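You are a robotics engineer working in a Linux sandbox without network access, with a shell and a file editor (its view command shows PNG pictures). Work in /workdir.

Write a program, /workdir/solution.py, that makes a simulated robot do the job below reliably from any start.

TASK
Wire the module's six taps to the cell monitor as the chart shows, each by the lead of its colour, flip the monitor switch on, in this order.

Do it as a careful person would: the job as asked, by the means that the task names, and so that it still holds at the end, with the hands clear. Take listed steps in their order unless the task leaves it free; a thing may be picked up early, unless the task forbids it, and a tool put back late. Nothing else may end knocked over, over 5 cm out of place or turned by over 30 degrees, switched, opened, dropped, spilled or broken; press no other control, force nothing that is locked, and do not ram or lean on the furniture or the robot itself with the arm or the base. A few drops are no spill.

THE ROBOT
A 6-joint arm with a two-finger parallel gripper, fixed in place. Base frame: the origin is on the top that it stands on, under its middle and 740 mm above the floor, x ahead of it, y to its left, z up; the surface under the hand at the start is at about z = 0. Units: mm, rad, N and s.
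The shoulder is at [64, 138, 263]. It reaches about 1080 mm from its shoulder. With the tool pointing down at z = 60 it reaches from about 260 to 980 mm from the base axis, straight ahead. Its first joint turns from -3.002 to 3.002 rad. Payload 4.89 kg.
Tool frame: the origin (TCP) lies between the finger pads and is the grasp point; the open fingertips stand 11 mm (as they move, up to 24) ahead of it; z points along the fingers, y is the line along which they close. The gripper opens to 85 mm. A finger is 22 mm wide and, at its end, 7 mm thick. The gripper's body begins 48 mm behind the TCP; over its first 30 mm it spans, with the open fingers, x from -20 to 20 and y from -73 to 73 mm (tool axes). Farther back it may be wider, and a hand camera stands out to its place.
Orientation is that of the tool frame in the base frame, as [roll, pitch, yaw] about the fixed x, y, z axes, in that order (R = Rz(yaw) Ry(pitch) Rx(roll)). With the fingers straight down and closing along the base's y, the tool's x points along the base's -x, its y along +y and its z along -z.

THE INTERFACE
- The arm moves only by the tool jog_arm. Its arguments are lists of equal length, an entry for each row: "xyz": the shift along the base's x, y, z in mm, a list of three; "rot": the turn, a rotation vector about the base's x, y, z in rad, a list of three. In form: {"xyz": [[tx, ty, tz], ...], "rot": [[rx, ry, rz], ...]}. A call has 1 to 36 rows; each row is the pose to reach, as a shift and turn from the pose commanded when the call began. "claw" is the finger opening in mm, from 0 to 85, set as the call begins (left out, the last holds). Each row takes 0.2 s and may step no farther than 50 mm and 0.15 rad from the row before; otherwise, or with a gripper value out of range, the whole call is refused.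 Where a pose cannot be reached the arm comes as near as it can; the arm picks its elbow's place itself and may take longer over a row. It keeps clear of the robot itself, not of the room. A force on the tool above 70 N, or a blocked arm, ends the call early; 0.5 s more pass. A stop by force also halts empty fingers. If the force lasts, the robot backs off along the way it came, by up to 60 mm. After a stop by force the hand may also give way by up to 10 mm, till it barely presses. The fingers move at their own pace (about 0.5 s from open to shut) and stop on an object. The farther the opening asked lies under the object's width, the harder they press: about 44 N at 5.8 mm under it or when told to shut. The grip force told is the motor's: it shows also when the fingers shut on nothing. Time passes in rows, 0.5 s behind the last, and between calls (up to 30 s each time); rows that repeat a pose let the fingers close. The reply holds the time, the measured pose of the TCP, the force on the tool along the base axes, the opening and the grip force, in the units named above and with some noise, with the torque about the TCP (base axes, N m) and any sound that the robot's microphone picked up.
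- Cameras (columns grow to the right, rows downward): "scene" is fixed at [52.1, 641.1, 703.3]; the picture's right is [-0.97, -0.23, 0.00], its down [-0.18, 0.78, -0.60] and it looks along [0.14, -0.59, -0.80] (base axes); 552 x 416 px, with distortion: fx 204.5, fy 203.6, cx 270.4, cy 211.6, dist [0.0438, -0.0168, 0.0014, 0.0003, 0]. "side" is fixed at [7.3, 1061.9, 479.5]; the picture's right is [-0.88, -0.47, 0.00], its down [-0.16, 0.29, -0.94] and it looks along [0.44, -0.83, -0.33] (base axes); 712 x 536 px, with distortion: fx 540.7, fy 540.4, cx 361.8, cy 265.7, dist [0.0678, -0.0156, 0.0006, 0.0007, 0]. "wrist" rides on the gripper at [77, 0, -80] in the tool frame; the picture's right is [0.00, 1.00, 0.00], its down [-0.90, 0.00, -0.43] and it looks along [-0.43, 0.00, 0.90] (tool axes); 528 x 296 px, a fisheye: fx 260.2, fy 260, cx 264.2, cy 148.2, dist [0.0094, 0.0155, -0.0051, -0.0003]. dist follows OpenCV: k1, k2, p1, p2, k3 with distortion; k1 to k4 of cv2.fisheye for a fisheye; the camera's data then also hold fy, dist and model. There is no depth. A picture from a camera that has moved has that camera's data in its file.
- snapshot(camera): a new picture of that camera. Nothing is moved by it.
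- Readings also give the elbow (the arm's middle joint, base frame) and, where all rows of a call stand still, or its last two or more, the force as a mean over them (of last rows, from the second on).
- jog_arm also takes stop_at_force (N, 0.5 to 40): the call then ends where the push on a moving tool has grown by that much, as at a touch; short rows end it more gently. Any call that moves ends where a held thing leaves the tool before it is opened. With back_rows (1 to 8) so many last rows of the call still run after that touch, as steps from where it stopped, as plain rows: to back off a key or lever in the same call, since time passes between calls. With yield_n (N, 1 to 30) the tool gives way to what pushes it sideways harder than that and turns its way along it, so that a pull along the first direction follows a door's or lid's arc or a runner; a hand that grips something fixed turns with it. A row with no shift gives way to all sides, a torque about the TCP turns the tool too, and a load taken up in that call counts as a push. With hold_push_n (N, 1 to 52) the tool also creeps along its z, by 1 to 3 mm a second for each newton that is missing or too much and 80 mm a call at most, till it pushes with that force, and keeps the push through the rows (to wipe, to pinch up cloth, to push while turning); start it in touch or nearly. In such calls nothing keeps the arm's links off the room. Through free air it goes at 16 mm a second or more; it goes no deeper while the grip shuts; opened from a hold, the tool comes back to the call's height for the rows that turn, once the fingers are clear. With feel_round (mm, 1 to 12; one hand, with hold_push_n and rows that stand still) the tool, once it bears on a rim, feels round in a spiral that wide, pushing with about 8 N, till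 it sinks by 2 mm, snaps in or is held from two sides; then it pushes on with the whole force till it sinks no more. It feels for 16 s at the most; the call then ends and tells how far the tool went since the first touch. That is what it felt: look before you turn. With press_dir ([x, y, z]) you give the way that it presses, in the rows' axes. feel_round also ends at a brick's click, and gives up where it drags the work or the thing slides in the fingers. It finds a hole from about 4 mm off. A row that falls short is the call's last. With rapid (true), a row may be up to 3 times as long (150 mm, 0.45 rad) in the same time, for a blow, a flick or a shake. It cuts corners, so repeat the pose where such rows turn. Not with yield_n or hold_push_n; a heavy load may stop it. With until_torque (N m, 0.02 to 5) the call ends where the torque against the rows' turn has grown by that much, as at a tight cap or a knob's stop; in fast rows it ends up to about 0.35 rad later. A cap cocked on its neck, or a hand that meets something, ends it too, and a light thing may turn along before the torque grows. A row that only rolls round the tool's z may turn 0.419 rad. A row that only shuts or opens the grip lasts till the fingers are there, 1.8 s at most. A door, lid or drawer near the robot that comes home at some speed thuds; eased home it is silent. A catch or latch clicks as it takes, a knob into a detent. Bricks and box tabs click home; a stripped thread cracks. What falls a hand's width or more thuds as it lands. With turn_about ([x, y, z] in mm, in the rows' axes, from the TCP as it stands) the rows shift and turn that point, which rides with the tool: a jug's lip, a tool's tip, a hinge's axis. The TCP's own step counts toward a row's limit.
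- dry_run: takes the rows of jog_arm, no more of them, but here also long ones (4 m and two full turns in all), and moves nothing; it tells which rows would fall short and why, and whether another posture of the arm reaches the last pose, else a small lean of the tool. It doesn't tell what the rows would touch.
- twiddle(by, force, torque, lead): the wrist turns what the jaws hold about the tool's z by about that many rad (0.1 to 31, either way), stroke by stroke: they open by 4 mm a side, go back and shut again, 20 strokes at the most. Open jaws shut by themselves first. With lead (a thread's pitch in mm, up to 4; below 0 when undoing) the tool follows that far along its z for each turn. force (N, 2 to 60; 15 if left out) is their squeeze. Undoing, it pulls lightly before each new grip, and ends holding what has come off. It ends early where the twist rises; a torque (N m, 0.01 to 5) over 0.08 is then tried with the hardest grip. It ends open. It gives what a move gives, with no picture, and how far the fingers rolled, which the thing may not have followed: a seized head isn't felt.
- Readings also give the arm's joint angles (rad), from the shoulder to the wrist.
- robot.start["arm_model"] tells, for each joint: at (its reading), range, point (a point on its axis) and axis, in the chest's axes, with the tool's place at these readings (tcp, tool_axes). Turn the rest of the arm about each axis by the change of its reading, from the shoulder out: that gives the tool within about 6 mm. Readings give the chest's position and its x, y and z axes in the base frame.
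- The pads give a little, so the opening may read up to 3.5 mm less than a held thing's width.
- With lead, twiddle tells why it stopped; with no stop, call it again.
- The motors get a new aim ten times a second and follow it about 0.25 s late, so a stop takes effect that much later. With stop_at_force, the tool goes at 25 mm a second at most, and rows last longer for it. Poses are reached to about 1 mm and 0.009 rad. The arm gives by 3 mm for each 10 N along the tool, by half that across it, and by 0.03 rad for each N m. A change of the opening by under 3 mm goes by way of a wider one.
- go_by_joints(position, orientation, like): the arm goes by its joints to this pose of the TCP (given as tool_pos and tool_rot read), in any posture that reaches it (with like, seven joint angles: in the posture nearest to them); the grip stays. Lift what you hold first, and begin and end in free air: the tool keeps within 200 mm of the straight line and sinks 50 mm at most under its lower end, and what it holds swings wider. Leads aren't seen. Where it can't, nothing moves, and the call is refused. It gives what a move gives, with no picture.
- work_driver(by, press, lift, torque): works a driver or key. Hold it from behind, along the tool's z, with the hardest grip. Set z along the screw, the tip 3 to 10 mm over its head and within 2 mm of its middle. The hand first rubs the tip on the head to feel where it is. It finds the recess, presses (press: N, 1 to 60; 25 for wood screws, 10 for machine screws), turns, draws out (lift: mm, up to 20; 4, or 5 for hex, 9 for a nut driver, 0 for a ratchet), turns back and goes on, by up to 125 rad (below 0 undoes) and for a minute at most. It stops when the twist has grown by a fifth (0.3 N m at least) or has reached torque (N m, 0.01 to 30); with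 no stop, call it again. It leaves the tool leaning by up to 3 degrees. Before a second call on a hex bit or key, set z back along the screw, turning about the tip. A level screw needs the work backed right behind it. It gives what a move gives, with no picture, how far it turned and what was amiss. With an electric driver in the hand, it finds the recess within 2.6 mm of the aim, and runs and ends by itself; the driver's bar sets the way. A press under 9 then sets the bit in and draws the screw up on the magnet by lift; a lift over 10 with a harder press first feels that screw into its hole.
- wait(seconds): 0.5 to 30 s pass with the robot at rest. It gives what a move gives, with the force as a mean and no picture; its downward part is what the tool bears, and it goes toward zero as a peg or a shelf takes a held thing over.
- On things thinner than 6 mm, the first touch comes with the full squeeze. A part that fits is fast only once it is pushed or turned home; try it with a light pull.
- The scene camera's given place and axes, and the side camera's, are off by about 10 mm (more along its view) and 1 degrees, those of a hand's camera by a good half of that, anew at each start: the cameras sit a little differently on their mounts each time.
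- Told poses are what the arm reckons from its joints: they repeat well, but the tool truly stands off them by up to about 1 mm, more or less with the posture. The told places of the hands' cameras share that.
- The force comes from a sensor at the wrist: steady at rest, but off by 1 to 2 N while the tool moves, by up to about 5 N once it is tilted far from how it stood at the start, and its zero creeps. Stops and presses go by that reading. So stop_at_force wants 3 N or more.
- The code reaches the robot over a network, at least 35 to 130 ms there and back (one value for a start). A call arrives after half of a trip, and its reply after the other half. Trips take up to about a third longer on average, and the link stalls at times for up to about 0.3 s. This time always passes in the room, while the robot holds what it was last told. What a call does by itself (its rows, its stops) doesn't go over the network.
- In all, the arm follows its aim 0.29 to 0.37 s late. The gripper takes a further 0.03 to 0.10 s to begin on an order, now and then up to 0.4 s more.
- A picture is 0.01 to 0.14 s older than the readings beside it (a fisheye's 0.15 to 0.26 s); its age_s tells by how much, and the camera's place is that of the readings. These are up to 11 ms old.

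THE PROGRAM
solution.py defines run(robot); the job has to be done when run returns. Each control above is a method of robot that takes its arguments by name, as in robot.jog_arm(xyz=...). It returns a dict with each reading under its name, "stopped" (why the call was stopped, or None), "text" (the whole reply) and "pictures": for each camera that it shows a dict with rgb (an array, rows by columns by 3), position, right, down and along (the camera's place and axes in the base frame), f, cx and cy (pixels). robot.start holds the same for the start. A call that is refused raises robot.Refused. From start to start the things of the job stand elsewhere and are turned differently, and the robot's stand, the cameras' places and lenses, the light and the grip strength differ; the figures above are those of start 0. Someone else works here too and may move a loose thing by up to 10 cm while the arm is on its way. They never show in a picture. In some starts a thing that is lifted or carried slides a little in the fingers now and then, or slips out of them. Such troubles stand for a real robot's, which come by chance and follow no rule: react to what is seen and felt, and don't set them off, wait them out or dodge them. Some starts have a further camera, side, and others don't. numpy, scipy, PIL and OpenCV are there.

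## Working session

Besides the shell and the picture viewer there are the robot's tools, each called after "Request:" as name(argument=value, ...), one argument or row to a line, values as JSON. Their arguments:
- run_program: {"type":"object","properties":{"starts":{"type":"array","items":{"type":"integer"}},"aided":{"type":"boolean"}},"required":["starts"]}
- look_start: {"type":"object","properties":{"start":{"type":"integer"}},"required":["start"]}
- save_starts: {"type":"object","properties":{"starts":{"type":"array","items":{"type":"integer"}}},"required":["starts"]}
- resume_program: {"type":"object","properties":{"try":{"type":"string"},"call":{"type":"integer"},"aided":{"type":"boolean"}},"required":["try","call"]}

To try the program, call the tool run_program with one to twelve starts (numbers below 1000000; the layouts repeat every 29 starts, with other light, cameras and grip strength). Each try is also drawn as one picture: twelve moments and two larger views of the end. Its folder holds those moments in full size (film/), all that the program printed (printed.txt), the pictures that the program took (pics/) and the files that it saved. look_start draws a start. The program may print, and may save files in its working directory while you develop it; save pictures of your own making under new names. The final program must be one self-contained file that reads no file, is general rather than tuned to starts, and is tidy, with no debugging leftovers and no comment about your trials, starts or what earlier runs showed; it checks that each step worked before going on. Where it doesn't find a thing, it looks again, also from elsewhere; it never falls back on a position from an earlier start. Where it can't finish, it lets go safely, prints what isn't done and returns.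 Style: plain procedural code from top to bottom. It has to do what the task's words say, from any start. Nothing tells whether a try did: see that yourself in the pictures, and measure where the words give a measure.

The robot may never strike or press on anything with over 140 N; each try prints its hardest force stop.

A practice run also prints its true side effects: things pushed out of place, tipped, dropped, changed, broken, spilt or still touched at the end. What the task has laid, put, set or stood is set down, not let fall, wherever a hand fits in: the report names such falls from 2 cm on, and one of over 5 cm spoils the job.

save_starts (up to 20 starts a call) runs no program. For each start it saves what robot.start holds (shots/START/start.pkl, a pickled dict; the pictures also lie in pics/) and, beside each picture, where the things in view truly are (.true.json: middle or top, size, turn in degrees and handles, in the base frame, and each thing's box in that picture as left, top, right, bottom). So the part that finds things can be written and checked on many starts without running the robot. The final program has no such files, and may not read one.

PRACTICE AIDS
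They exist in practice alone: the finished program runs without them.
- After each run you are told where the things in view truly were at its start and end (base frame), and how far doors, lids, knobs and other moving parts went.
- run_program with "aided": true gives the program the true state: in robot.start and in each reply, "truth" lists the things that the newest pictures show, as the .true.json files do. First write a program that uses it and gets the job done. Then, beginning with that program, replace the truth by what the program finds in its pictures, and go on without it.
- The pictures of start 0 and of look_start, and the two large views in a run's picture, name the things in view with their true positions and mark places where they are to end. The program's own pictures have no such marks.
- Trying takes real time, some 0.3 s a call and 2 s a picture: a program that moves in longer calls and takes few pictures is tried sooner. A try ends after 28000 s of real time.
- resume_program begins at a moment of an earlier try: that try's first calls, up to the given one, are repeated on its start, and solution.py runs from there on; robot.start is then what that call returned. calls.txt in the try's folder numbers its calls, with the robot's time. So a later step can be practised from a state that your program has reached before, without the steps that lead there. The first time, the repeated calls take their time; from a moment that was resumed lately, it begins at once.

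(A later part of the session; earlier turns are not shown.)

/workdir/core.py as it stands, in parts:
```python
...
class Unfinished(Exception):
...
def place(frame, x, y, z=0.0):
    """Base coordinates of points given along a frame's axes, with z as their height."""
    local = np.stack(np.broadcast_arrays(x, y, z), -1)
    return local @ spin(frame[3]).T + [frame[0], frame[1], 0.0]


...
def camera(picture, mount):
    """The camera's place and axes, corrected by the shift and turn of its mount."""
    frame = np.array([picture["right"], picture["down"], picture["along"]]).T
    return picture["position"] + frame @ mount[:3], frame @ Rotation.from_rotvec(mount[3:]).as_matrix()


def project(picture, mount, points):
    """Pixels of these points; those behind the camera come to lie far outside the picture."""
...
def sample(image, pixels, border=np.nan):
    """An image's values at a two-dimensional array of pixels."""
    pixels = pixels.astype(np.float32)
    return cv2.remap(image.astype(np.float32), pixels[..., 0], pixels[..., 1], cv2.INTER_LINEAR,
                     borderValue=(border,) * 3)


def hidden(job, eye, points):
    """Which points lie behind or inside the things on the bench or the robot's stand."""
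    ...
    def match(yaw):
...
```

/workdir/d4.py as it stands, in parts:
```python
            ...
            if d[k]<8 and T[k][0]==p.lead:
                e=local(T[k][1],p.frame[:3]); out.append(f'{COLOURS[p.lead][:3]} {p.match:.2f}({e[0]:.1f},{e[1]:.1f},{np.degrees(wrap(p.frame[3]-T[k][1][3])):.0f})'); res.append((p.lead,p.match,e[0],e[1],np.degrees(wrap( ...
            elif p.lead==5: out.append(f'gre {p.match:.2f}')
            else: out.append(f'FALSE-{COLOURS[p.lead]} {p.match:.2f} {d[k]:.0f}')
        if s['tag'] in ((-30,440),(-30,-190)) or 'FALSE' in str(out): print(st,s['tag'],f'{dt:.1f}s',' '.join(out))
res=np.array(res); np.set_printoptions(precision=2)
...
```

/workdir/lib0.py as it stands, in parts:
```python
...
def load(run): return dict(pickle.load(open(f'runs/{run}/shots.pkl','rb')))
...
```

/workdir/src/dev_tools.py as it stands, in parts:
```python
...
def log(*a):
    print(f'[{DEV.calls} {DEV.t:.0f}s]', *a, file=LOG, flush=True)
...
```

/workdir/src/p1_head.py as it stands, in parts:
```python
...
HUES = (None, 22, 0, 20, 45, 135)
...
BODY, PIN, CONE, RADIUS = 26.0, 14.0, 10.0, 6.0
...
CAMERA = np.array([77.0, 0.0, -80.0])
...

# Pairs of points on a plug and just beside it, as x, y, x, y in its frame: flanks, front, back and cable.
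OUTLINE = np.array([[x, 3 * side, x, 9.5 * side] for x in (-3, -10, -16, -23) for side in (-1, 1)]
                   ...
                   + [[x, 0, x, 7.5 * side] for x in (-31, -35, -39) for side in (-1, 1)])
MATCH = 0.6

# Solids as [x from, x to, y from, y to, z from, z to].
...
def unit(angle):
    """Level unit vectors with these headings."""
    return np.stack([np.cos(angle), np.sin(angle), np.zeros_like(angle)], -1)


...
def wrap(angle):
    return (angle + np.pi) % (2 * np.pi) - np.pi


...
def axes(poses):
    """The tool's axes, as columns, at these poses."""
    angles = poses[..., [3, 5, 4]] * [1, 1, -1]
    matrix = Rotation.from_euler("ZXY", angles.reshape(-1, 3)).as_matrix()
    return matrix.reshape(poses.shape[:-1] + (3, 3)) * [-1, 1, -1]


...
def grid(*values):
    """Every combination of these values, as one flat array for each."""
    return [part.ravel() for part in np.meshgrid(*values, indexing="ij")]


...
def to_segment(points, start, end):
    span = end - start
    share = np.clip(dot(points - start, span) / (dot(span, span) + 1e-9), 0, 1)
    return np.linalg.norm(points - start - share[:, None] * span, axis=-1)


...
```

```bash
cd /workdir && cat > src/p5_plugs.py <<'E'
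# ---------------------------------------------------------------- finding the plugs

def balanced(picture):
    """The picture with the cast of the light taken out, going by the grey bench and mats."""
    grey = np.median(picture["rgb"][:len(picture["rgb"]) // 2], (0, 1)) + 1.0
    return (picture["rgb"] * grey.mean() / grey).astype(np.float32)


def lead_of(image):
    """For each pixel, the number of the lead that has its colour; what is grey counts as black."""
    hue, saturation, value = np.moveaxis(cv2.cvtColor(image, cv2.COLOR_RGB2HSV), -1, 0)
    hue = (hue + 60) % 360 - 60
    return np.select([(saturation < 0.25) | (saturation * value < 14), abs(hue + 3) < 13,
                      (abs(hue - 22) < 12) & (saturation < 0.65), abs(hue - 22) < 12, abs(hue - 50) < 16,
                      abs(hue - 130) < 40], [0, 2, 1, 3, 4, 5], -1)


def likeness(image, lead):
    """A grey image that is near 0 on the ground and the brighter, the more a pixel is like this lead."""
    if lead == 0:
        dark = -np.log(cv2.GaussianBlur(image, (0, 0), 0.7).min(-1) + 4)
        return np.tanh(2 * cv2.morphologyEx(dark, cv2.MORPH_TOPHAT, np.ones((19, 19))))
    hue = cv2.cvtColor(cv2.GaussianBlur(image, (0, 0), 1.0), cv2.COLOR_RGB2HSV)[..., 0]
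    tint = image @ np.cos(np.radians(HUES[lead] - np.array([0, 120, 240]))) / (image.max(-1) + 20)
    return tint * np.exp(-(wrap(np.radians(hue - HUES[lead])) / 0.4) ** 4)


def behind_fingers(job, points):
    x, y, z = np.moveaxis((points - job.pose[:3]) @ axes(job.pose) - CAMERA, -1, 0)
    return (-x > 0.6 * z) & ((abs(y) > (job.opening / 2 - 1) / 105 * z) | (-x > 1.2 * z))


def plug_match(grey, column, row, heading, step):
    """How well an image of 1 mm pixels shows a plug with the middle of its body at each of these places."""
    x, y = grid(np.arange(-42.0, 8.0, step), np.arange(-11.0, 11.1, step))
    beside_pin = (x < 0) | (abs(y) > 3.5)
    x, y = x[beside_pin], y[beside_pin]
    width = np.interp(x, [-BODY - CONE, -BODY - 1, -BODY + 1], [2.2, 4.5, RADIUS])
    shape = np.clip(np.minimum(width - abs(y), -x) / 2.5 + 0.5, 0, 1)
    shape = (shape - shape.mean()) / shape.std()
    spots = (column + 1j * row)[:, None] + np.exp(1j * heading)[:, None] * (x + BODY / 2 + 1j * y)
    values = sample(grey, np.dstack([spots.real, spots.imag]), 0)
    return values @ shape / len(shape) / np.hypot(values.std(1), 0.05)


def find_plugs(job, picture, around, span=200):
    """The plugs that a new picture shows near a point and at its height: their lead, frame and match."""
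    eye = camera(picture, job.mount)[0]
    x, y = np.meshgrid(*2 * [np.arange(-span, span + 1.0)])
    points = around + np.dstack([x, y, x * 0])
    plane = sample(balanced(picture), project(picture, job.mount, points))
    seen = np.isfinite(plane).all(-1) & (np.linalg.norm(points - eye, axis=2) < 1.7 * (eye[2] - around[2]))
    seen &= ~behind_fingers(job, points) & ~hidden(job, eye, points)
    plane[~seen] = 0
    leads = lead_of(cv2.GaussianBlur(plane, (0, 0), 2.0))
    plugs = []
    for lead in range(6):
        grey = likeness(plane, lead) * seen
        thick = cv2.erode(((leads == lead) & (grey > 0.15)).astype(np.uint8), np.ones((5, 5)))
        rows, columns = 2.0 * np.array(np.nonzero(thick[::2, ::2]))[:, :30000]
        if not len(rows):
            continue
        headings = np.radians(np.arange(0, 360, 10))
        scores = np.array([plug_match(grey, columns, rows, rows * 0 + heading, 2.0) for heading in headings])
        while scores.max() > MATCH - 0.1:
            turn, spot = np.unravel_index(scores.argmax(), scores.shape)
            best = np.array([columns[spot], rows[spot], headings[turn]])
            for size in (1.0, 0.3):
                near = best[:, None] + size * np.array(grid(*3 * [np.arange(-3, 4)])) * [[1], [1], [0.04]]
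                matches = plug_match(grey, *near, 1.0)
                best = near[:, matches.argmax()]
            ahead = unit(best[2])[:2]
            scores[:, to_segment(np.c_[columns, rows], best[:2] - 20 * ahead, best[:2] + 12 * ahead) < 9] = 0
            if matches.max() > MATCH:
                frame = np.r_[around[:2] + best[:2] - span + BODY / 2 * ahead, around[2], best[2]]
                plugs.append(SimpleNamespace(lead=lead, frame=frame, match=matches.max(), eye=eye))
    return plugs


E
python - <<'E'
import re
s=open('/workdir/src/p1_head.py').read()
a=s.index('# Pairs of points on a plug'); b=s.index('MATCH = ')
s=s[:a]+s[b:]
open('/workdir/src/p1_head.py','w').write(s)
s=open('/workdir/d4.py').read()
s=s.replace("if s['tag'] in ((-30,440),(-30,-190)) or 'FALSE' in str(out): print(st,s['tag'],f'{dt:.1f}s',' '.join(out))","if 'FALSE' in str(out) or 'bla' in str(out): print(st,s['tag'],f'{dt:.1f}s',' '.join(o for o in out if 'FALSE' in o or 'bla' in o))")
open('/workdir/d4.py','w').write(s)
E
cat src/p[1-5]_*.py > core.py && python d4.py
```

```text
0 (-30, 440) 1.0s FALSE-black 0.79 45 FALSE-black 0.76 203 FALSE-black 0.76 139 FALSE-black 0.75 11 FALSE-black 0.74 131 FALSE-black 0.73 45 FALSE-black 0.74 71 FALSE-black 0.74 221 FALSE-black 0.66 26 FALSE-black 0.62 248 FALSE-black 0.62 255 FALSE-black 0.79 48 FALSE-black 0.61 51 FALSE-black 0.81 56 FALSE-black 0.77 127 FALSE-black 0.70 28 FALSE-black 0.61 51 FALSE-black 0.64 252 FALSE-black 0.78 185 FALSE-brown 0.68 55 FALSE-brown 0.67 123 FALSE-red 0.74 53 FALSE-red 0.74 46 FALSE-red 0.72 128 FALSE-red 0.72 169 FALSE-red 0.73 193 FALSE-red 0.73 180 FALSE-red 0.73 234 FALSE-red 0.71 203 FALSE-red 0.70 105 FALSE-red 0.71 35 FALSE-red 0.72 126 FALSE-red 0.69 253 FALSE-red 0.70 97 FALSE-red 0.68 253
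0 (-80, 430) 0.7s FALSE-black 0.77 23 FALSE-black 0.76 20 FALSE-black 0.68 9 FALSE-black 0.78 77 bla 0.70(3.7,1.0,0) FALSE-black 0.77 26 FALSE-black 0.79 20 FALSE-black 0.62 13 FALSE-brown 0.69 79 FALSE-red 0.61 27
0 (20, 430) 0.8s FALSE-black 0.86 49 FALSE-black 0.86 122 FALSE-black 0.85 52 FALSE-black 0.84 45 FALSE-black 0.81 46 FALSE-black 0.79 75 FALSE-black 0.80 34 FALSE-black 0.78 26 FALSE-black 0.76 44 FALSE-black 0.80 14 FALSE-black 0.75 11 FALSE-black 0.73 10 FALSE-black 0.72 33 FALSE-black 0.64 13 FALSE-black 0.65 138 FALSE-black 0.61 15 FALSE-red 0.69 40 FALSE-red 0.66 35
0 (-30, -190) 1.1s FALSE-black 0.82 138 FALSE-black 0.75 54 FALSE-black 0.76 42 FALSE-black 0.71 83 FALSE-black 0.70 137 FALSE-black 0.66 74 FALSE-black 0.67 25 FALSE-black 0.64 95 FALSE-black 0.64 130 FALSE-brown 0.72 70 FALSE-brown 0.72 196 FALSE-brown 0.72 221 FALSE-brown 0.71 130 FALSE-brown 0.70 189 FALSE-brown 0.72 244 FALSE-brown 0.72 214 FALSE-brown 0.71 137 FALSE-brown 0.71 142 FALSE-brown 0.70 137 FALSE-brown 0.71 72 FALSE-brown 0.71 48 FALSE-brown 0.69 244 FALSE-yellow 0.72 219 FALSE-yellow 0.71 193 FALSE-yellow 0.70 113 FALSE-yellow 0.71 244 FALSE-yellow 0.71 221 FALSE-yellow 0.72 167 FALSE-yellow 0.71 85 FALSE-yellow 0.70 89 FALSE-yellow 0.69 244 FALSE-yellow 0.67 33
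0 (-80, -180) 0.6s FALSE-black 0.74 46 FALSE-black 0.64 160 FALSE-black 0.60 38 FALSE-orange 0.80 14 FALSE-yellow 0.66 120 FALSE-yellow 0.65 92 FALSE-yellow 0.64 36
0 (20, -180) 0.7s FALSE-black 0.84 120 FALSE-black 0.79 143 FALSE-black 0.78 137 FALSE-black 0.75 43 FALSE-black 0.76 143 FALSE-black 0.72 92 FALSE-black 0.76 150 FALSE-black 0.64 53 FALSE-black 0.87 70 FALSE-black 0.65 40 FALSE-yellow 0.76 79 FALSE-yellow 0.67 73
0 None 0.7s FALSE-black 0.82 207 FALSE-black 0.79 267 FALSE-black 0.67 37 FALSE-black 0.73 258 FALSE-black 0.62 188 FALSE-black 0.67 16 FALSE-yellow 0.67 26 FALSE-yellow 0.67 26
0 None 0.7s bla 0.90(-0.8,-0.1,0) bla 0.88(-0.8,0.8,1) FALSE-black 0.76 64 FALSE-black 0.76 176 FALSE-black 0.71 36 FALSE-black 0.72 31 FALSE-black 0.71 33 FALSE-black 0.70 31 FALSE-black 0.70 32 FALSE-black 0.62 283 FALSE-black 0.65 54 FALSE-black 0.63 53 FALSE-black 0.66 45
0 None 0.6s FALSE-black 0.67 28 FALSE-black 0.64 32 FALSE-black 0.61 26 FALSE-black 0.64 29 FALSE-black 0.82 86 FALSE-black 0.60 14 FALSE-black 0.81 82 FALSE-brown 0.71 83 FALSE-brown 0.68 45 FALSE-red 0.75 86
5 (-30, 440) 0.8s FALSE-black 0.76 44 FALSE-black 0.75 10 FALSE-black 0.73 126 FALSE-black 0.73 117 FALSE-black 0.74 182 FALSE-black 0.69 28 FALSE-black 0.72 60 FALSE-black 0.68 301 FALSE-black 0.65 53 FALSE-black 0.64 26 FALSE-black 0.60 25 FALSE-black 0.63 299 FALSE-black 0.70 240 FALSE-red 0.74 44 FALSE-red 0.73 43 FALSE-red 0.72 130 FALSE-red 0.72 78 FALSE-red 0.73 231 FALSE-red 0.72 170 FALSE-red 0.72 167 FALSE-red 0.71 97 FALSE-red 0.69 90 FALSE-red 0.71 207 FALSE-red 0.71 137 FALSE-red 0.67 247
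5 (-80, 430) 0.6s FALSE-black 0.75 15 FALSE-black 0.74 23 bla 0.76(1.9,0.8,0) FALSE-black 0.71 24 FALSE-black 0.68 29 bla 0.67(-1.8,2.3,1) FALSE-black 0.77 21 FALSE-black 0.64 14
5 (20, 430) 0.8s FALSE-black 0.85 44 FALSE-black 0.87 59 FALSE-black 0.82 42 FALSE-black 0.84 132 FALSE-black 0.83 60 FALSE-black 0.79 59 FALSE-black 0.84 63 FALSE-black 0.77 26 FALSE-black 0.77 13 FALSE-black 0.79 110 FALSE-black 0.79 94 FALSE-black 0.73 13 FALSE-black 0.73 53 FALSE-black 0.68 28 FALSE-black 0.71 11 FALSE-black 0.63 25 FALSE-black 0.64 23 FALSE-black 0.61 27 FALSE-black 0.64 11 FALSE-red 0.68 36 FALSE-red 0.63 71
5 (-30, -190) 1.0s FALSE-black 0.78 48 FALSE-black 0.77 42 FALSE-black 0.77 29 FALSE-black 0.74 128 FALSE-black 0.68 53 FALSE-black 0.70 79 FALSE-black 0.66 22 FALSE-brown 0.75 172 FALSE-brown 0.74 211 FALSE-brown 0.73 162 FALSE-brown 0.75 131 FALSE-brown 0.73 185 FALSE-brown 0.72 110 FALSE-brown 0.74 160 FALSE-brown 0.74 65 FALSE-brown 0.73 51 FALSE-brown 0.73 108 FALSE-brown 0.72 232 FALSE-brown 0.74 44 FALSE-brown 0.64 250 FALSE-brown 0.62 253 FALSE-yellow 0.73 160 FALSE-yellow 0.74 222 FALSE-yellow 0.73 139 FALSE-yellow 0.73 117 FALSE-yellow 0.73 179 FALSE-yellow 0.73 132 FALSE-yellow 0.72 74 FALSE-yellow 0.73 91 FALSE-yellow 0.73 71 FALSE-yellow 0.73 55 FALSE-yellow 0.72 40
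5 (-80, -180) 0.6s FALSE-black 0.67 34 FALSE-black 0.65 23 FALSE-brown 0.69 172 FALSE-brown 0.69 219 FALSE-yellow 0.66 215
5 (20, -180) 0.7s FALSE-black 0.81 94 FALSE-black 0.77 40 FALSE-black 0.75 121 FALSE-black 0.75 126 FALSE-black 0.76 100 FALSE-black 0.68 19 FALSE-black 0.67 57 FALSE-black 0.62 89 FALSE-black 0.66 142 FALSE-yellow 0.77 82 FALSE-yellow 0.67 38
5 None 0.7s FALSE-black 0.79 270 FALSE-black 0.76 170 FALSE-black 0.62 155 FALSE-brown 0.79 61 FALSE-brown 0.78 126 FALSE-brown 0.76 88 FALSE-brown 0.76 44 FALSE-brown 0.72 35 FALSE-yellow 0.65 26
5 None 0.6s bla 0.91(1.0,0.6,0) FALSE-black 0.72 126 FALSE-black 0.68 33 FALSE-black 0.67 35 FALSE-black 0.66 36 FALSE-black 0.65 270 FALSE-black 0.63 15 FALSE-brown 0.71 45 FALSE-red 0.78 51 FALSE-red 0.74 35 FALSE-red 0.70 35 FALSE-red 0.75 102
5 None 0.5s FALSE-black 0.66 31 FALSE-black 0.66 31 FALSE-black 0.63 33 FALSE-black 0.61 52 FALSE-brown 0.73 46 FALSE-brown 0.61 161 FALSE-brown 0.63 112 FALSE-red 0.74 57 FALSE-red 0.73 38
7 (-30, 440) 0.7s FALSE-black 0.79 206 FALSE-black 0.78 108 FALSE-black 0.79 41 FALSE-black 0.76 181 bla 0.76(-7.3,1.4,-0) FALSE-black 0.77 241 FALSE-black 0.74 85 FALSE-black 0.79 238 FALSE-black 0.68 11 FALSE-black 0.70 51 FALSE-black 0.63 27 FALSE-black 0.79 88 FALSE-black 0.80 124 FALSE-black 0.78 54 FALSE-black 0.77 204 FALSE-black 0.73 20 FALSE-red 0.78 239 FALSE-red 0.77 240 FALSE-red 0.74 121 FALSE-red 0.75 153 FALSE-red 0.75 78 FALSE-red 0.77 45 FALSE-red 0.75 184 FALSE-red 0.74 127 FALSE-red 0.74 85 FALSE-red 0.74 94 FALSE-red 0.74 172 FALSE-red 0.76 187
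7 (-80, 430) 0.6s FALSE-black 0.75 12 FALSE-black 0.70 15 FALSE-black 0.75 72 bla 0.64(1.4,7.6,9) FALSE-black 0.68 13 FALSE-black 0.78 21 bla 0.65(6.5,0.5,-0) FALSE-black 0.64 16 FALSE-brown 0.67 75
7 (20, 430) 0.8s FALSE-black 0.88 51 FALSE-black 0.86 42 FALSE-black 0.84 49 FALSE-black 0.84 134 FALSE-black 0.81 63 FALSE-black 0.82 76 FALSE-black 0.81 11 FALSE-black 0.76 11 FALSE-black 0.72 47 FALSE-black 0.74 12 FALSE-black 0.68 12 FALSE-black 0.70 25 FALSE-red 0.69 30 FALSE-red 0.65 25
7 (-30, -190) 1.0s FALSE-black 0.81 124 FALSE-black 0.77 90 FALSE-black 0.80 187 FALSE-black 0.74 87 FALSE-black 0.77 41 FALSE-black 0.73 58 FALSE-black 0.72 136 FALSE-black 0.69 54 FALSE-black 0.70 88 FALSE-black 0.63 82 FALSE-brown 0.75 112 FALSE-brown 0.74 182 FALSE-brown 0.73 91 FALSE-brown 0.75 194 FALSE-brown 0.74 109 FALSE-brown 0.73 71 FALSE-brown 0.73 48 FALSE-brown 0.74 218 FALSE-brown 0.74 151 FALSE-brown 0.72 45 FALSE-brown 0.72 144 FALSE-brown 0.70 236 FALSE-brown 0.65 254 FALSE-brown 0.65 254 FALSE-yellow 0.74 197 FALSE-yellow 0.73 47 FALSE-yellow 0.73 117 FALSE-yellow 0.73 144 FALSE-yellow 0.74 146 FALSE-yellow 0.73 226 FALSE-yellow 0.68 254 FALSE-yellow 0.64 254
7 (-80, -180) 0.7s FALSE-black 0.77 95 FALSE-black 0.77 112
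7 (20, -180) 0.7s FALSE-black 0.84 123 FALSE-black 0.84 38 FALSE-black 0.80 142 FALSE-black 0.75 135 FALSE-black 0.76 64 FALSE-black 0.77 147 FALSE-black 0.64 81 FALSE-black 0.81 85 FALSE-yellow 0.79 88 FALSE-yellow 0.73 78
7 None 0.7s FALSE-black 0.82 288 FALSE-black 0.80 217 FALSE-black 0.81 228 FALSE-black 0.80 38 FALSE-black 0.77 280 FALSE-black 0.66 142 FALSE-black 0.73 198 FALSE-black 0.62 38 FALSE-black 0.60 31 FALSE-black 0.64 15 FALSE-black 0.61 56 FALSE-brown 0.68 32 FALSE-yellow 0.69 30 FALSE-yellow 0.70 30
7 None 0.7s bla 0.90(2.0,-0.3,0) bla 0.90(2.7,0.6,1) FALSE-black 0.78 102 FALSE-black 0.72 110 FALSE-black 0.70 166 FALSE-black 0.69 35 FALSE-black 0.68 38 FALSE-black 0.66 38 FALSE-black 0.66 35 FALSE-black 0.68 35 FALSE-black 0.66 50 FALSE-black 0.67 51 FALSE-black 0.60 266
7 None 0.7s FALSE-black 0.79 71 FALSE-black 0.78 53 FALSE-black 0.81 79 FALSE-black 0.65 36 FALSE-black 0.64 35 FALSE-black 0.70 123 FALSE-black 0.62 28 FALSE-black 0.61 31 FALSE-black 0.66 15 FALSE-black 0.60 15 FALSE-black 0.75 82 FALSE-brown 0.70 37 FALSE-brown 0.68 38 FALSE-red 0.76 80
17 (-30, 440) 0.9s bla 0.87(1.0,-0.0,-0) FALSE-black 0.80 239 FALSE-black 0.77 188 FALSE-black 0.76 54 FALSE-black 0.76 181 FALSE-black 0.71 111 FALSE-black 0.74 237 FALSE-black 0.74 40 FALSE-black 0.71 65 FALSE-black 0.78 230 FALSE-black 0.77 230 FALSE-black 0.76 30 FALSE-black 0.64 15 FALSE-black 0.72 98 FALSE-black 0.78 111 FALSE-black 0.62 50 FALSE-black 0.76 28 FALSE-black 0.62 57 FALSE-brown 0.67 38 FALSE-red 0.74 200 FALSE-red 0.73 193 FALSE-red 0.75 234 FALSE-red 0.72 122 FALSE-red 0.72 127 FALSE-red 0.72 144 FALSE-red 0.72 68 FALSE-red 0.74 49 FALSE-red 0.71 82 FALSE-red 0.71 181 FALSE-red 0.72 170 FALSE-red 0.71 35 FALSE-red 0.62 244
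17 (-80, 430) 0.7s FALSE-black 0.82 67 bla 0.75(-5.3,-1.1,-1) FALSE-black 0.76 10 FALSE-black 0.82 41 FALSE-black 0.69 35 FALSE-black 0.77 109 FALSE-black 0.81 45 FALSE-black 0.77 127 FALSE-black 0.78 109 FALSE-black 0.68 9 FALSE-black 0.76 8 FALSE-brown 0.66 45 FALSE-red 0.70 44 FALSE-red 0.69 99 FALSE-red 0.67 42
17 (20, 430) 0.8s FALSE-black 0.85 44 FALSE-black 0.86 55 FALSE-black 0.85 116 FALSE-black 0.82 70 FALSE-black 0.80 54 FALSE-black 0.82 58 FALSE-black 0.78 77 FALSE-black 0.75 10 FALSE-black 0.77 23 FALSE-black 0.75 146 bla 0.70(-5.1,0.6,0) FALSE-black 0.66 95 FALSE-black 0.61 29 FALSE-black 0.67 13 FALSE-black 0.71 69 FALSE-red 0.68 76 FALSE-red 0.65 71
17 (-30, -190) 1.1s FALSE-black 0.82 44 FALSE-black 0.73 63 FALSE-black 0.74 156 FALSE-black 0.80 109 FALSE-black 0.64 26 FALSE-brown 0.72 115 FALSE-brown 0.71 46 FALSE-brown 0.73 43 FALSE-brown 0.71 182 FALSE-brown 0.70 104 FALSE-brown 0.72 197 FALSE-brown 0.70 127 FALSE-brown 0.71 91 FALSE-brown 0.72 223 FALSE-brown 0.71 159 FALSE-brown 0.70 139 FALSE-brown 0.63 253 FALSE-brown 0.61 252 FALSE-yellow 0.70 41 FALSE-yellow 0.71 67 FALSE-yellow 0.71 196 FALSE-yellow 0.70 127 FALSE-yellow 0.70 193 FALSE-yellow 0.70 223 FALSE-yellow 0.70 135 FALSE-yellow 0.70 84 FALSE-yellow 0.69 140 FALSE-yellow 0.70 75 FALSE-yellow 0.70 139 FALSE-yellow 0.70 215 FALSE-yellow 0.69 233 FALSE-yellow 0.62 253 FALSE-yellow 0.61 252
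17 (-80, -180) 0.7s FALSE-black 0.80 70 FALSE-black 0.64 16 FALSE-black 0.60 24 FALSE-yellow 0.64 26
17 (20, -180) 0.8s FALSE-black 0.83 21 FALSE-black 0.82 118 FALSE-black 0.79 84 FALSE-black 0.79 37 FALSE-black 0.73 43 FALSE-black 0.61 24 FALSE-black 0.77 71 FALSE-yellow 0.74 79 FALSE-yellow 0.64 72
17 None 0.7s FALSE-black 0.80 236 FALSE-black 0.75 268 FALSE-black 0.79 209 FALSE-black 0.76 276 FALSE-black 0.73 188 FALSE-black 0.67 41 FALSE-brown 0.69 69 FALSE-yellow 0.72 27 FALSE-yellow 0.72 27
17 None 0.7s bla 0.87(2.3,-1.8,-1) bla 0.90(1.5,-1.3,-0) FALSE-black 0.77 70 FALSE-black 0.70 95 FALSE-black 0.68 33 FALSE-black 0.68 36 FALSE-black 0.68 34 FALSE-black 0.65 39 FALSE-black 0.62 126 FALSE-black 0.62 159 FALSE-black 0.63 41 FALSE-black 0.61 19
17 None 0.7s FALSE-black 0.69 108 FALSE-black 0.70 56 FALSE-black 0.66 32 FALSE-black 0.63 33 FALSE-black 0.61 31 FALSE-black 0.82 78 FALSE-black 0.67 17 FALSE-black 0.82 29 FALSE-black 0.73 81 FALSE-black 0.61 16 FALSE-brown 0.70 77 FALSE-brown 0.66 37 FALSE-red 0.74 38 FALSE-red 0.67 33
18 (-30, 440) 0.9s FALSE-black 0.79 50 FALSE-black 0.75 156 FALSE-black 0.75 44 FALSE-black 0.77 208 FALSE-black 0.74 26 FALSE-black 0.73 104 FALSE-black 0.72 99 FALSE-black 0.74 148 FALSE-black 0.71 26 FALSE-black 0.69 316 FALSE-black 0.74 81 FALSE-black 0.66 25 FALSE-black 0.68 317 FALSE-black 0.65 24 bla 0.80(-2.6,0.3,-0) FALSE-black 0.70 42 FALSE-black 0.65 250 FALSE-red 0.74 160 FALSE-red 0.74 157 FALSE-red 0.74 237 FALSE-red 0.74 232 FALSE-red 0.73 176 FALSE-red 0.73 101 FALSE-red 0.72 71 FALSE-red 0.72 163 FALSE-red 0.72 134 FALSE-red 0.75 49 FALSE-red 0.73 47 FALSE-red 0.65 251
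18 (-80, 430) 0.6s bla 0.79(-0.8,1.8,0) FALSE-black 0.73 18 bla 0.68(-0.5,6.1,3) FALSE-black 0.65 56 FALSE-black 0.69 12 FALSE-black 0.68 12 FALSE-black 0.77 23 FALSE-brown 0.71 78
18 (20, 430) 0.7s FALSE-black 0.86 85 FALSE-black 0.86 47 FALSE-black 0.83 46 FALSE-black 0.81 14 FALSE-black 0.80 79 FALSE-black 0.81 66 FALSE-black 0.80 61 FALSE-black 0.77 18 FALSE-black 0.77 43 FALSE-black 0.76 42 bla 0.75(1.7,7.6,4) FALSE-black 0.73 9 FALSE-black 0.61 25 FALSE-black 0.63 14 FALSE-red 0.68 36 FALSE-red 0.65 31
18 (-30, -190) 0.9s FALSE-black 0.83 59 FALSE-black 0.82 130 FALSE-black 0.80 43 FALSE-black 0.73 25 FALSE-black 0.66 24 FALSE-black 0.66 24 FALSE-black 0.68 87 FALSE-brown 0.75 212 FALSE-brown 0.74 160 FALSE-brown 0.75 196 FALSE-brown 0.74 144 FALSE-brown 0.75 218 FALSE-brown 0.66 235 FALSE-yellow 0.74 169 FALSE-yellow 0.74 172 FALSE-yellow 0.73 136 FALSE-yellow 0.72 56 FALSE-yellow 0.72 37
18 (-80, -180) 0.6s FALSE-black 0.66 28 FALSE-black 0.61 26 FALSE-black 0.60 16
18 (20, -180) 0.7s FALSE-black 0.80 103 FALSE-black 0.81 41 FALSE-black 0.79 119 FALSE-black 0.73 93 FALSE-black 0.74 42 FALSE-black 0.68 26 FALSE-black 0.73 139 FALSE-black 0.66 21 FALSE-black 0.64 88 FALSE-black 0.82 85 FALSE-black 0.65 151 FALSE-yellow 0.76 76 FALSE-yellow 0.66 26
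18 None 0.6s FALSE-black 0.81 263 FALSE-black 0.73 222 FALSE-black 0.73 20 FALSE-black 0.63 35 FALSE-black 0.63 35 FALSE-black 0.60 37 FALSE-brown 0.80 70 FALSE-brown 0.79 122 FALSE-yellow 0.70 12 FALSE-yellow 0.66 50
18 None 0.6s bla 0.89(-1.4,0.8,-1) FALSE-black 0.82 107 FALSE-black 0.80 115 FALSE-black 0.76 31 FALSE-black 0.76 39 FALSE-black 0.71 258 bla 0.71(7.6,1.1,-6) FALSE-black 0.72 26 FALSE-black 0.72 32 FALSE-black 0.72 33 FALSE-black 0.71 34 FALSE-black 0.69 11 FALSE-brown 0.63 136 FALSE-red 0.80 58 FALSE-red 0.78 132 FALSE-red 0.77 92 FALSE-red 0.78 42 FALSE-red 0.75 40
18 None 0.6s FALSE-black 0.72 47 FALSE-black 0.71 29 FALSE-black 0.69 33 FALSE-black 0.67 32 FALSE-black 0.65 28 FALSE-black 0.64 18 FALSE-black 0.65 31 FALSE-black 0.63 12 FALSE-black 0.63 109 FALSE-brown 0.74 48 FALSE-brown 0.69 44 FALSE-brown 0.62 145 FALSE-brown 0.62 104 FALSE-red 0.76 48 FALSE-red 0.74 88 FALSE-red 0.75 123
black 22 [0.79 0.32 1.33 0.54] [0.09 3.46 2.49 2.6 ] 0.6394984834281783 [7.62 7.63 9.  ]
brown 45 [ 0.91 -0.53  0.37  0.78] [0.03 1.39 0.86 0.96] 0.8092561024771378 [3.74 1.92 2.98]
red 50 [ 0.95 -0.13  0.33 -0.02] [0.02 1.72 0.78 1.25] 0.8886100569323071 [4.69 1.47 6.42]
orange 38 [ 0.94 -0.71 -0.24  0.18] [0.02 1.17 0.91 0.67] 0.8874395917084489 [3.18 2.06 1.6 ]
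yellow 35 [ 0.92 -0.83 -0.43  0.65] [0.06 1.44 1.17 1.27] 0.7842112264293215 [3.77 5.51 4.31]
```

```bash
cd /workdir && cat > d5.py <<'E'
import pickle,core,sys,glob,time
from core import *
from PIL import Image
rowsi=[]
for st in (0,5,7,17,18):
    S=pickle.load(open(f'runs/014_start{st}/shots.pkl','rb')); ims=[]
    t=[t for q in S for t in q['truth'] if t['name']=='black plug']; t={str(a):a for a in t}; t=list(t.values())
    for s,k in ((S[-6],1),(S[-5],0),(S[-5],1),(S[-4],1),(S[2],1)):
        tt=t[k%len(t)]; h=np.radians(tt['yaw']+90); fr=np.r_[np.array(tt['centre'])+11*unit(h),h]
        x,y=np.meshgrid(np.arange(-50,22,.25),np.arange(-20,20,.25))
        v=np.nan_to_num(sample(balanced(s['pic']),project(s['pic'],S[-1]['mount'],place(fr,x,y,14.))))
        ims.append((v*1.6).clip(0,255).astype(np.uint8))
    rowsi.append(np.hstack(ims))
Image.fromarray(np.vstack(rowsi)).save('a.png')
E
python d5.py
```

```text
(no output)
```

View /workdir/a.png

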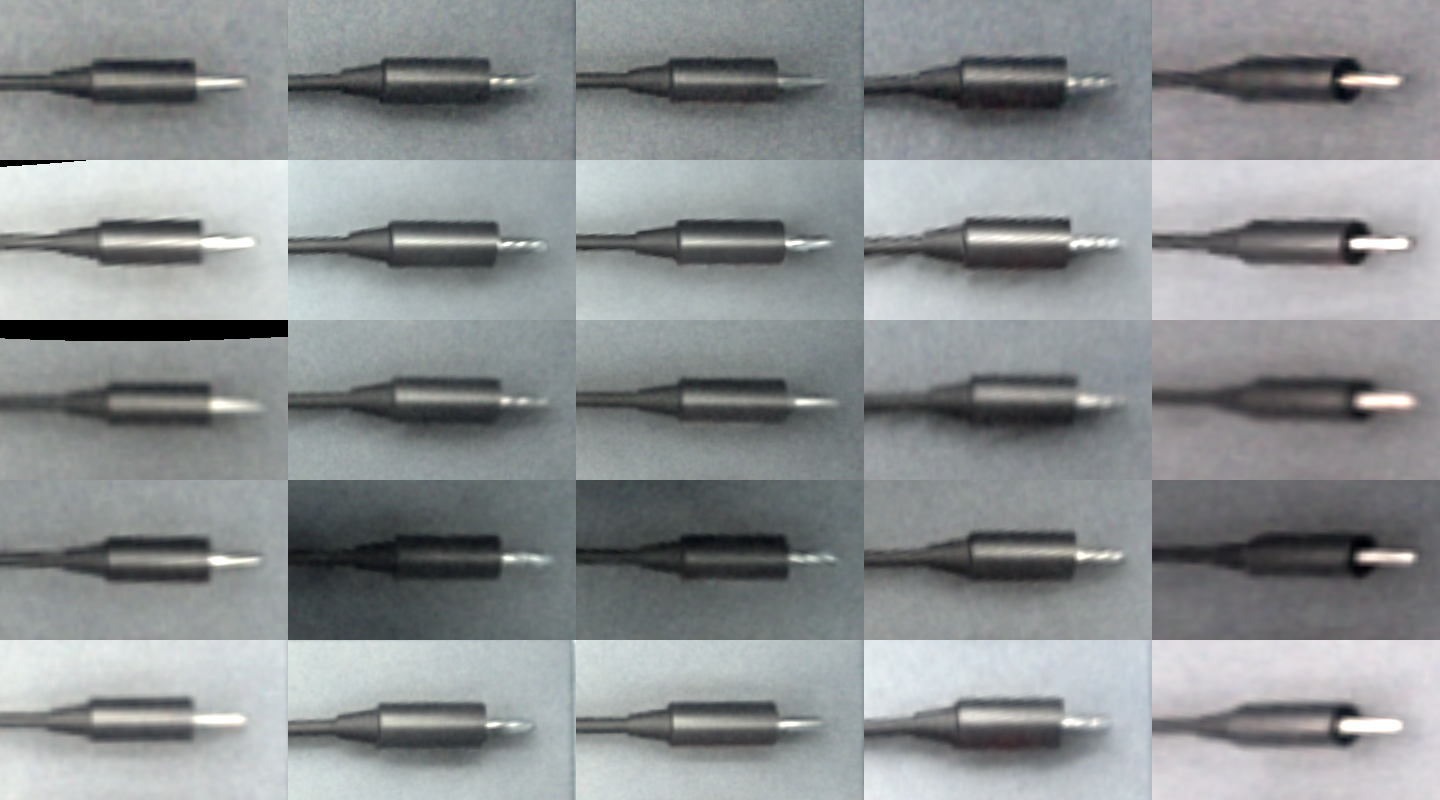

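```bash
cd /workdir && python - <<'E'
s=open('/workdir/src/p5_plugs.py').read()
a=s.index('def likeness'); b=s.index('def behind_fingers')
s=s[:a]+'''def likeness(image, lead):
    """A grey image that is near 0 on the ground and the brighter, the more a pixel is like this lead."""
    hue, saturation, value = np.moveaxis(cv2.cvtColor(cv2.GaussianBlur(image, (0, 0), 0.7), cv2.COLOR_RGB2HSV), -1, 0)
    if lead == 0:
        dark = -np.log(value * (1 - saturation) + 4)
        dark = np.tanh(3 * cv2.morphologyEx(dark, cv2.MORPH_TOPHAT, np.ones((21, 21))))
        dark *= np.exp(-(saturation * value / (0.2 * value + 8)) ** 4)
        return cv2.morphologyEx(dark, cv2.MORPH_CLOSE, cv2.getStructuringElement(cv2.MORPH_ELLIPSE, (9, 9)))
    tint = image @ np.cos(np.radians(HUES[lead] - np.array([0, 120, 240]))) / (value + 20)
    return tint * np.exp(-(wrap(np.radians(hue - HUES[lead])) / 0.4) ** 4)


'''+s[b:]
a=s.index('def plug_match'); b=s.index('def find_plugs')
s=s[:a]+'''def plug_match(grey, column, row, heading, step):
    """How well an image of 1 mm pixels shows a plug, not just a cable, with its body's middle at these places."""
    x, y = np.meshgrid(np.arange(-44.0, 11.0, step), np.arange(-10.0, 10.1, step))
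    width = np.interp(x, [-BODY - CONE, -BODY - 1, -BODY + 1], [2.2, 4.5, RADIUS])
    shape = np.clip(np.minimum(width - abs(y), -x) / 2.5 + 0.5, 0, 1)[None]
    spots = (column + 1j * row)[:, None] + np.exp(1j * heading)[:, None] * (x + BODY / 2 + 1j * y).ravel()
    values = sample(grey, np.dstack([spots.real, spots.imag]), 0).reshape((-1,) + x.shape)
    match = 0
    for along in ((1, 2), 2):
        seen, wanted = (image - image.mean(along, keepdims=True) for image in (values, shape))
        match += (seen * wanted).mean((1, 2)) / wanted.std() / np.hypot(seen.std((1, 2)), 0.04) / 2
    return match


'''+s[b:]
s=s.replace('''            if matches.max() > MATCH:
''','''            body = np.round(best[:2] + np.arange(-8, 9)[:, None] * ahead).astype(int).clip(0, 2 * span)
            if matches.max() > MATCH and np.mean(leads[body[:, 1], body[:, 0]] == lead) > 0.5:
''')
open('/workdir/src/p5_plugs.py','w').write(s)
s=open('/workdir/d4.py').read()
s=s.replace("if 'FALSE' in str(out) or 'bla' in str(out): print(st,s['tag'],f'{dt:.1f}s',' '.join(o for o in out if 'FALSE' in o or 'bla' in o))","FALSE+=[(o.split()[1],o,st,s['tag']) for o in out if 'FALSE' in o]; BL+=[(st,s['tag'],o) for o in out if o.startswith('bla')]").replace("res=[]","res=[];FALSE=[];BL=[]")
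s+="print(len(FALSE),[f[1:] for f in sorted(FALSE,key=lambda f:f[0])[::-1][:12]]); print(' '.join(f'{a}:{c[4:]}' for a,b,c in BL if b), dt)\n"
open('/workdir/d4.py','w').write(s)
E
cat src/p[1-5]_*.py > core.py && python d4.py
```

```text
black 29 [ 0.77  2.68 -0.04 -0.56] [0.09 2.06 0.85 1.26] 0.6288726084838094 [6.76 1.9  4.31]
brown 45 [0.9  0.03 0.46 0.79] [0.03 1.42 0.84 0.85] 0.8003676049822505 [3.44 2.11 2.67]
red 50 [0.94 0.49 0.36 0.04] [0.02 1.7  0.75 1.11] 0.8491248637758044 [4.41 1.73 5.73]
orange 38 [ 0.92  0.36 -0.28  0.15] [0.03 1.27 0.9  0.65] 0.8693850633224947 [2.83 2.06 1.6 ]
yellow 35 [ 0.9   0.32 -0.33  0.68] [0.07 1.27 0.95 0.96] 0.7563993803950321 [2.58 3.49 2.71]
373 [('FALSE-black 0.83 26', 0, (-30, 440)), ('FALSE-black 0.80 129', 18, (-30, -190)), ('FALSE-black 0.80 239', 17, (-30, 440)), ('FALSE-black 0.80 203', 7, None), ('FALSE-black 0.80 37', 7, None), ('FALSE-black 0.79 135', 7, (-30, -190)), ('FALSE-black 0.79 197', 0, None), ('FALSE-black 0.78 35', 7, (20, -180)), ('FALSE-black 0.78 127', 0, (20, 430)), ('FALSE-black 0.77 146', 17, (20, 430)), ('FALSE-black 0.77 188', 7, (-30, -190)), ('FALSE-black 0.77 30', 7, (-30, 440))]
0:0.86(-0.2,0.6,0) 0:0.74(1.3,0.1,0) 0:0.63(1.9,0.2,-0) 0:0.64(0.9,-0.8,-2) 5:0.88(1.0,0.5,-1) 5:0.69(2.7,-0.0,-1) 5:0.63(3.4,1.2,-1) 5:0.70(1.9,-0.5,-2) 7:0.88(3.4,1.2,0) 7:0.71(3.4,0.4,1) 7:0.66(3.7,-0.2,-0) 7:0.69(3.5,-0.9,-2) 17:0.94(2.5,-0.1,-0) 17:0.87(3.1,-1.0,-1) 17:0.88(3.1,-1.1,1) 17:0.75(3.0,-1.9,-2) 18:0.87(-1.0,-0.3,-1) 18:0.72(2.0,1.2,-0) 18:0.64(0.4,1.2,-1) 18:0.65(0.2,-0.6,-3) 18:0.64(-1.0,-1.2,-4) 0.7422590255737305
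```

```bash
cd /workdir && cat > d6.py <<'E'
import pickle,core,sys,glob,time
from core import *
from PIL import Image
ims=[]
for st,k in ((0,-6),(0,-5),(5,-4),(18,-3)):
    S=pickle.load(open(f'runs/014_start{st}/shots.pkl','rb')); s=S[k]
    pic=s['pic']; job=SimpleNamespace(mount=S[-1]['mount'],panels=S[-1]['panels'],pose=s['pose'],opening=s['opening'])
    eye,fr=camera(pic,job.mount); c=eye+fr[:,2]*(14-eye[2])/fr[2,2]; around=np.r_[c[:2],14.]; span=220
    x, y = np.meshgrid(*2 * [np.arange(-span, span + 1.0)])
    points = around + np.dstack([x, y, x * 0])
    plane = sample(balanced(pic), project(pic, job.mount, points))
    seen = np.isfinite(plane).all(-1) & (np.linalg.norm(points - eye, axis=2) < 1.7 * (eye[2] - around[2]))
    seen &= ~behind_fingers(job, points) & ~hidden(job, eye, points)
    plane[~seen] = 0
    g=likeness(plane,0)*seen; g=np.dstack([g*255]*3).clip(0,255).astype(np.uint8)
    for p in find_plugs(job,pic,around,span):
        if p.lead==0:
            a=p.frame[:2]-around[:2]+span; b=a-26*unit(p.frame[3])[:2]
            cv2.line(g,tuple(a.astype(int)),tuple(b.astype(int)),(255,0,0),1); cv2.putText(g,f'{p.match:.2f}',tuple(a.astype(int)),0,.35,(0,255,0))
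    ims.append(np.vstack([plane.clip(0,255).astype(np.uint8),g]))
Image.fromarray(np.hstack(ims)).save('a.png')
E
python d6.py
```

```text
(no output)
```

View /workdir/a.png

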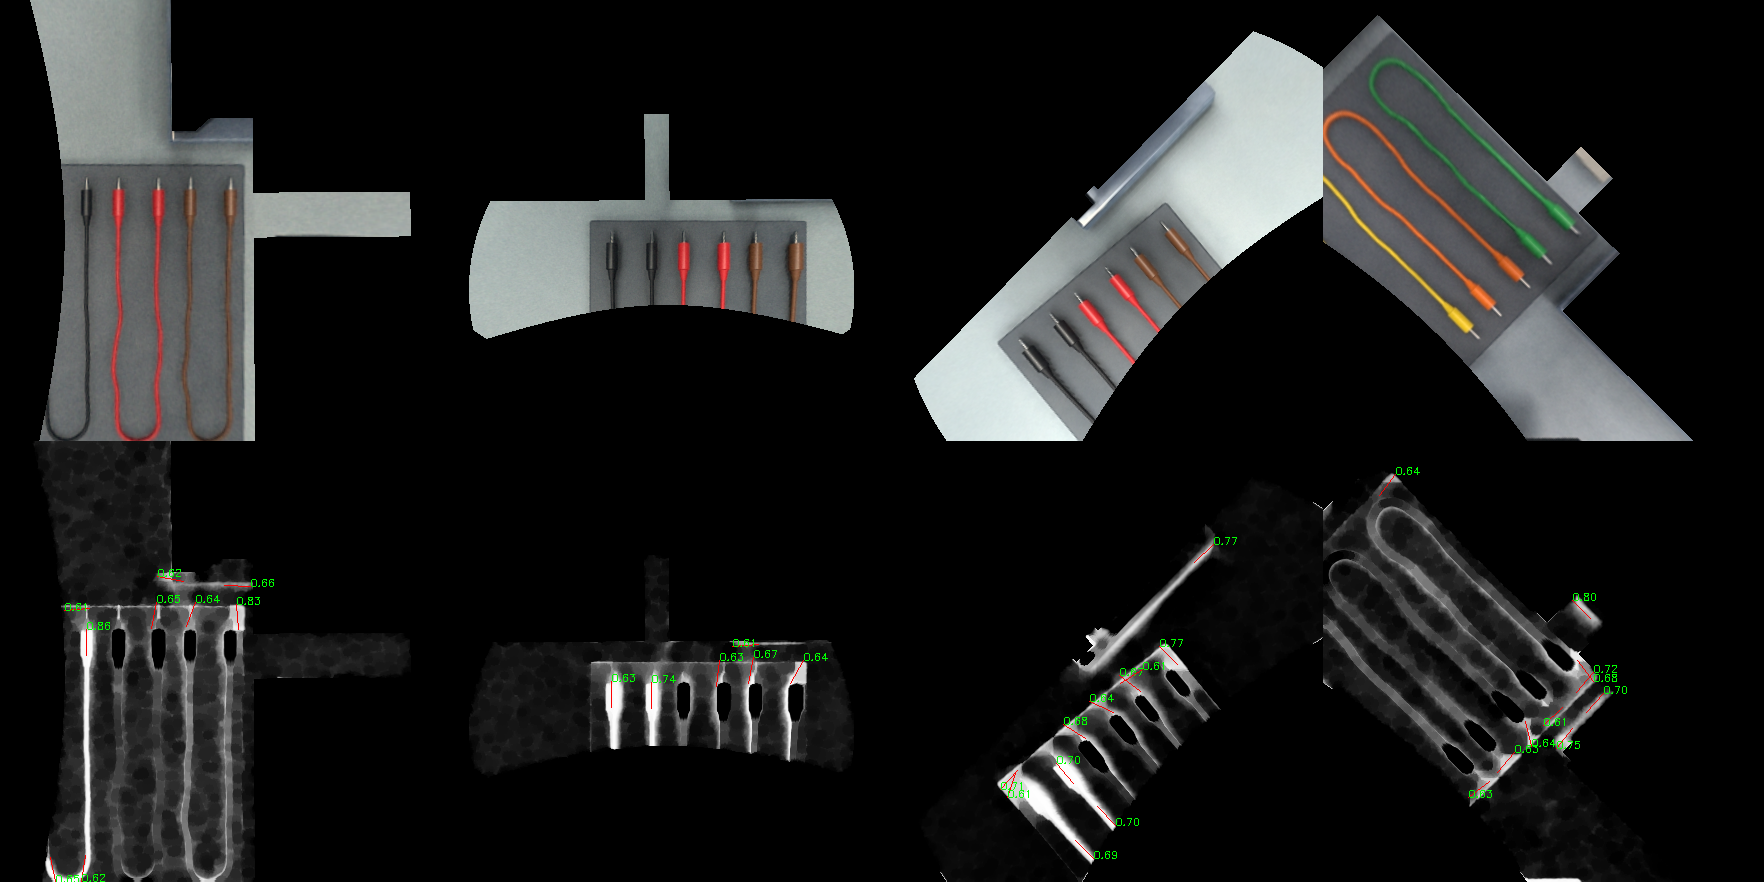

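```bash
cd /workdir && python - <<'E'
s=open('/workdir/src/p5_plugs.py').read()
a=s.index('def likeness'); b=s.index('def behind_fingers')
s=s[:a]+'''def likeness(image, lead):
    """A grey image that is the brighter, the more a pixel is like this lead."""
    hue, _, value = np.moveaxis(cv2.cvtColor(image, cv2.COLOR_RGB2HSV), -1, 0)
    if lead == 0:
        return -np.log(value + 4)
    tint = image @ np.cos(np.radians(HUES[lead] - np.array([0, 120, 240]))) / (image.mean(-1) + 20)
    return tint * np.exp(-(wrap(np.radians(hue - HUES[lead])) / 0.5) ** 4)


'''+s[b:]
a=s.index('def plug_match')
s=s[:a]+'''def outline_match(slopes, middles, headings, soft):
    """How well an image's slopes point into a plug's outline. Places and slopes are complex numbers."""
    turn = np.exp(1j * headings)[:, None]
    spots = middles[:, None] + turn * (OUTLINE[:, 0] + BODY / 2)
    slope = sample(slopes, np.dstack([spots.real, spots.imag]), 0) @ [1, 1j]
    return np.mean((slope / turn / OUTLINE[:, 1]).real / np.hypot(abs(slope), soft), 1)


def find_plugs(job, picture, around, span=200):
    """The plugs that a new picture shows near a point and at its height: their lead, frame and match."""
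    eye = camera(picture, job.mount)[0]
    x, y = np.meshgrid(*2 * [np.arange(-span, span + 1.0)])
    points = around + np.dstack([x, y, x * 0])
    plane = sample(balanced(picture), project(picture, job.mount, points))
    seen = np.isfinite(plane).all(-1) & (np.linalg.norm(points - eye, axis=2) < 1.7 * (eye[2] - around[2]))
    seen &= ~behind_fingers(job, points) & ~hidden(job, eye, points)
    plane = cv2.GaussianBlur(np.nan_to_num(plane), (5, 5), 0.8)
    seen = cv2.erode(seen.astype(np.uint8), np.ones((5, 5)))
    leads = np.where(seen, lead_of(cv2.blur(plane, (3, 3))), -1)
    plugs = []
    for lead in range(6):
        slopes = np.dstack(np.gradient(likeness(plane, lead))[::-1]) * seen[..., None]
        inside = cv2.erode((leads == lead).astype(np.uint8), np.ones((4, 4)))
        inside &= cv2.blur(np.linalg.norm(slopes, axis=2), (15, 15)) > 0.025
        middles = (x + 1j * y + span * (1 + 1j))[::2, ::2][inside[::2, ::2] > 0][:30000]
        if not len(middles):
            continue
        headings = np.radians(np.arange(0, 360, 8))
        scores = np.array([outline_match(slopes, middles, np.full(len(middles), heading), 0.04) for heading in headings])
        while scores.max() > MATCH - 0.2:
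            turn, spot = np.unravel_index(scores.argmax(), scores.shape)
            middle, heading = middles[spot], headings[turn]
            for size in (0.8, 0.25):
                right, down, turns = size * np.array(grid(*3 * [np.arange(-3, 4)]))
                best = outline_match(slopes, middle + right + 1j * down, heading + 0.04 * turns, 0.15).argmax()
                middle, heading = middle + right[best] + 1j * down[best], heading + 0.04 * turns[best]
            offsets = (middles - middle) * np.exp(-1j * heading)
            scores[:, (abs(offsets.real + 5) < 25) & (abs(offsets.imag) < 9)] = 0
            match = outline_match(slopes, np.array([middle]), np.array([heading]), 0.04)[0]
            if match > MATCH:
                front = around + [middle.real - span, middle.imag - span, 0] + BODY / 2 * unit(heading)
                overhang = 4.5 * abs((front - eye) @ unit(heading) / (eye[2] - around[2]))
                frame = np.r_[front - overhang * unit(heading), heading]
                plugs.append(SimpleNamespace(lead=lead, frame=frame, match=match, eye=eye))
    return plugs


'''
open('/workdir/src/p5_plugs.py','w').write(s)
s=open('/workdir/src/p1_head.py').read()
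s=s.replace("MATCH = 0.6\n",'''# A plug's outline in its frame, as points and the way inward, each x + iy: front, flanks, cone and cable.
OUTLINE = np.array([[y * 1j, -1] for y in np.linspace(-4.5, 4.5, 8)]
                   + [[x + y * side * 1j, -side * 1j] for side in (-1, 1) for x, y in (
                       (-2, 6), (-7, 6), (-11, 6), (-15, 6), (-19, 6), (-23, 6), (-29, 4.2), (-33, 3.2),
                       (-37, 2.4), (-40, 2.4), (-43, 2.4))])
MATCH = 0.55
''')
open('/workdir/src/p1_head.py','w').write(s)
E
cat src/p[1-5]_*.py > core.py && python d4.py
```

```text
black 32 [ 0.89 -0.08  0.79 -0.06] [0.03 1.6  2.38 1.46] 0.8287282123305506 [2.95 7.31 3.83]
brown 45 [ 0.92 -1.14  0.62  1.29] [0.03 1.83 0.89 1.17] 0.8212076489728773 [6.67 2.62 4.09]
red 50 [ 0.94 -0.94  0.44  0.28] [0.07 2.21 0.79 0.95] 0.583844869043892 [6.43 1.9  2.45]
orange 38 [ 0.96 -1.06 -0.43 -0.16] [0.01 1.55 0.95 0.9 ] 0.9312052705374961 [4.66 2.47 2.  ]
yellow 34 [ 0.94 -1.09 -0.1   0.95] [0.05 1.68 0.95 1.39] 0.706424134332076 [5.47 1.89 4.17]
846 [('FALSE-black 0.89 43', 17, (20, -180)), ('FALSE-black 0.89 43', 0, (20, -180)), ('FALSE-black 0.86 42', 18, (20, -180)), ('FALSE-black 0.85 33', 5, (20, -180)), ('FALSE-black 0.84 84', 0, (-30, -190)), ('FALSE-black 0.83 24', 17, (-30, -190)), ('FALSE-black 0.81 34', 7, (20, -180)), ('FALSE-black 0.81 10', 7, (-80, 430)), ('FALSE-black 0.81 8', 5, (20, 430)), ('FALSE-black 0.80 19', 17, (20, -180)), ('FALSE-black 0.80 82', 7, (-30, -190)), ('FALSE-black 0.80 44', 5, (20, -180))]
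0:0.92(-1.5,0.2,-0) 0:0.88(-1.2,-0.2,-1) 0:0.90(-1.5,0.0,-1) 0:0.88(-1.8,6.8,4) 0:0.92(-1.0,0.6,-1) 5:0.91(0.1,0.3,-0) 5:0.90(0.5,0.3,-0) 5:0.89(0.8,1.0,-0) 5:0.87(0.1,7.0,3) 7:0.89(2.4,1.1,0) 7:0.88(1.6,0.2,0) 7:0.88(1.0,0.0,-0) 7:0.89(2.0,-0.3,-2) 7:0.87(1.4,5.9,4) 17:0.93(1.9,-0.4,-0) 17:0.94(1.6,-1.0,-0) 17:0.94(1.9,-0.8,-0) 17:0.90(1.6,-1.7,-2) 17:0.88(1.5,-1.8,-2) 18:0.91(-2.3,-0.2,-0) 18:0.90(-1.2,0.7,-1) 18:0.91(-2.3,0.9,-2) 18:0.91(-2.1,0.6,-2) 18:0.90(-3.0,7.3,3) 0.668175458908081
```

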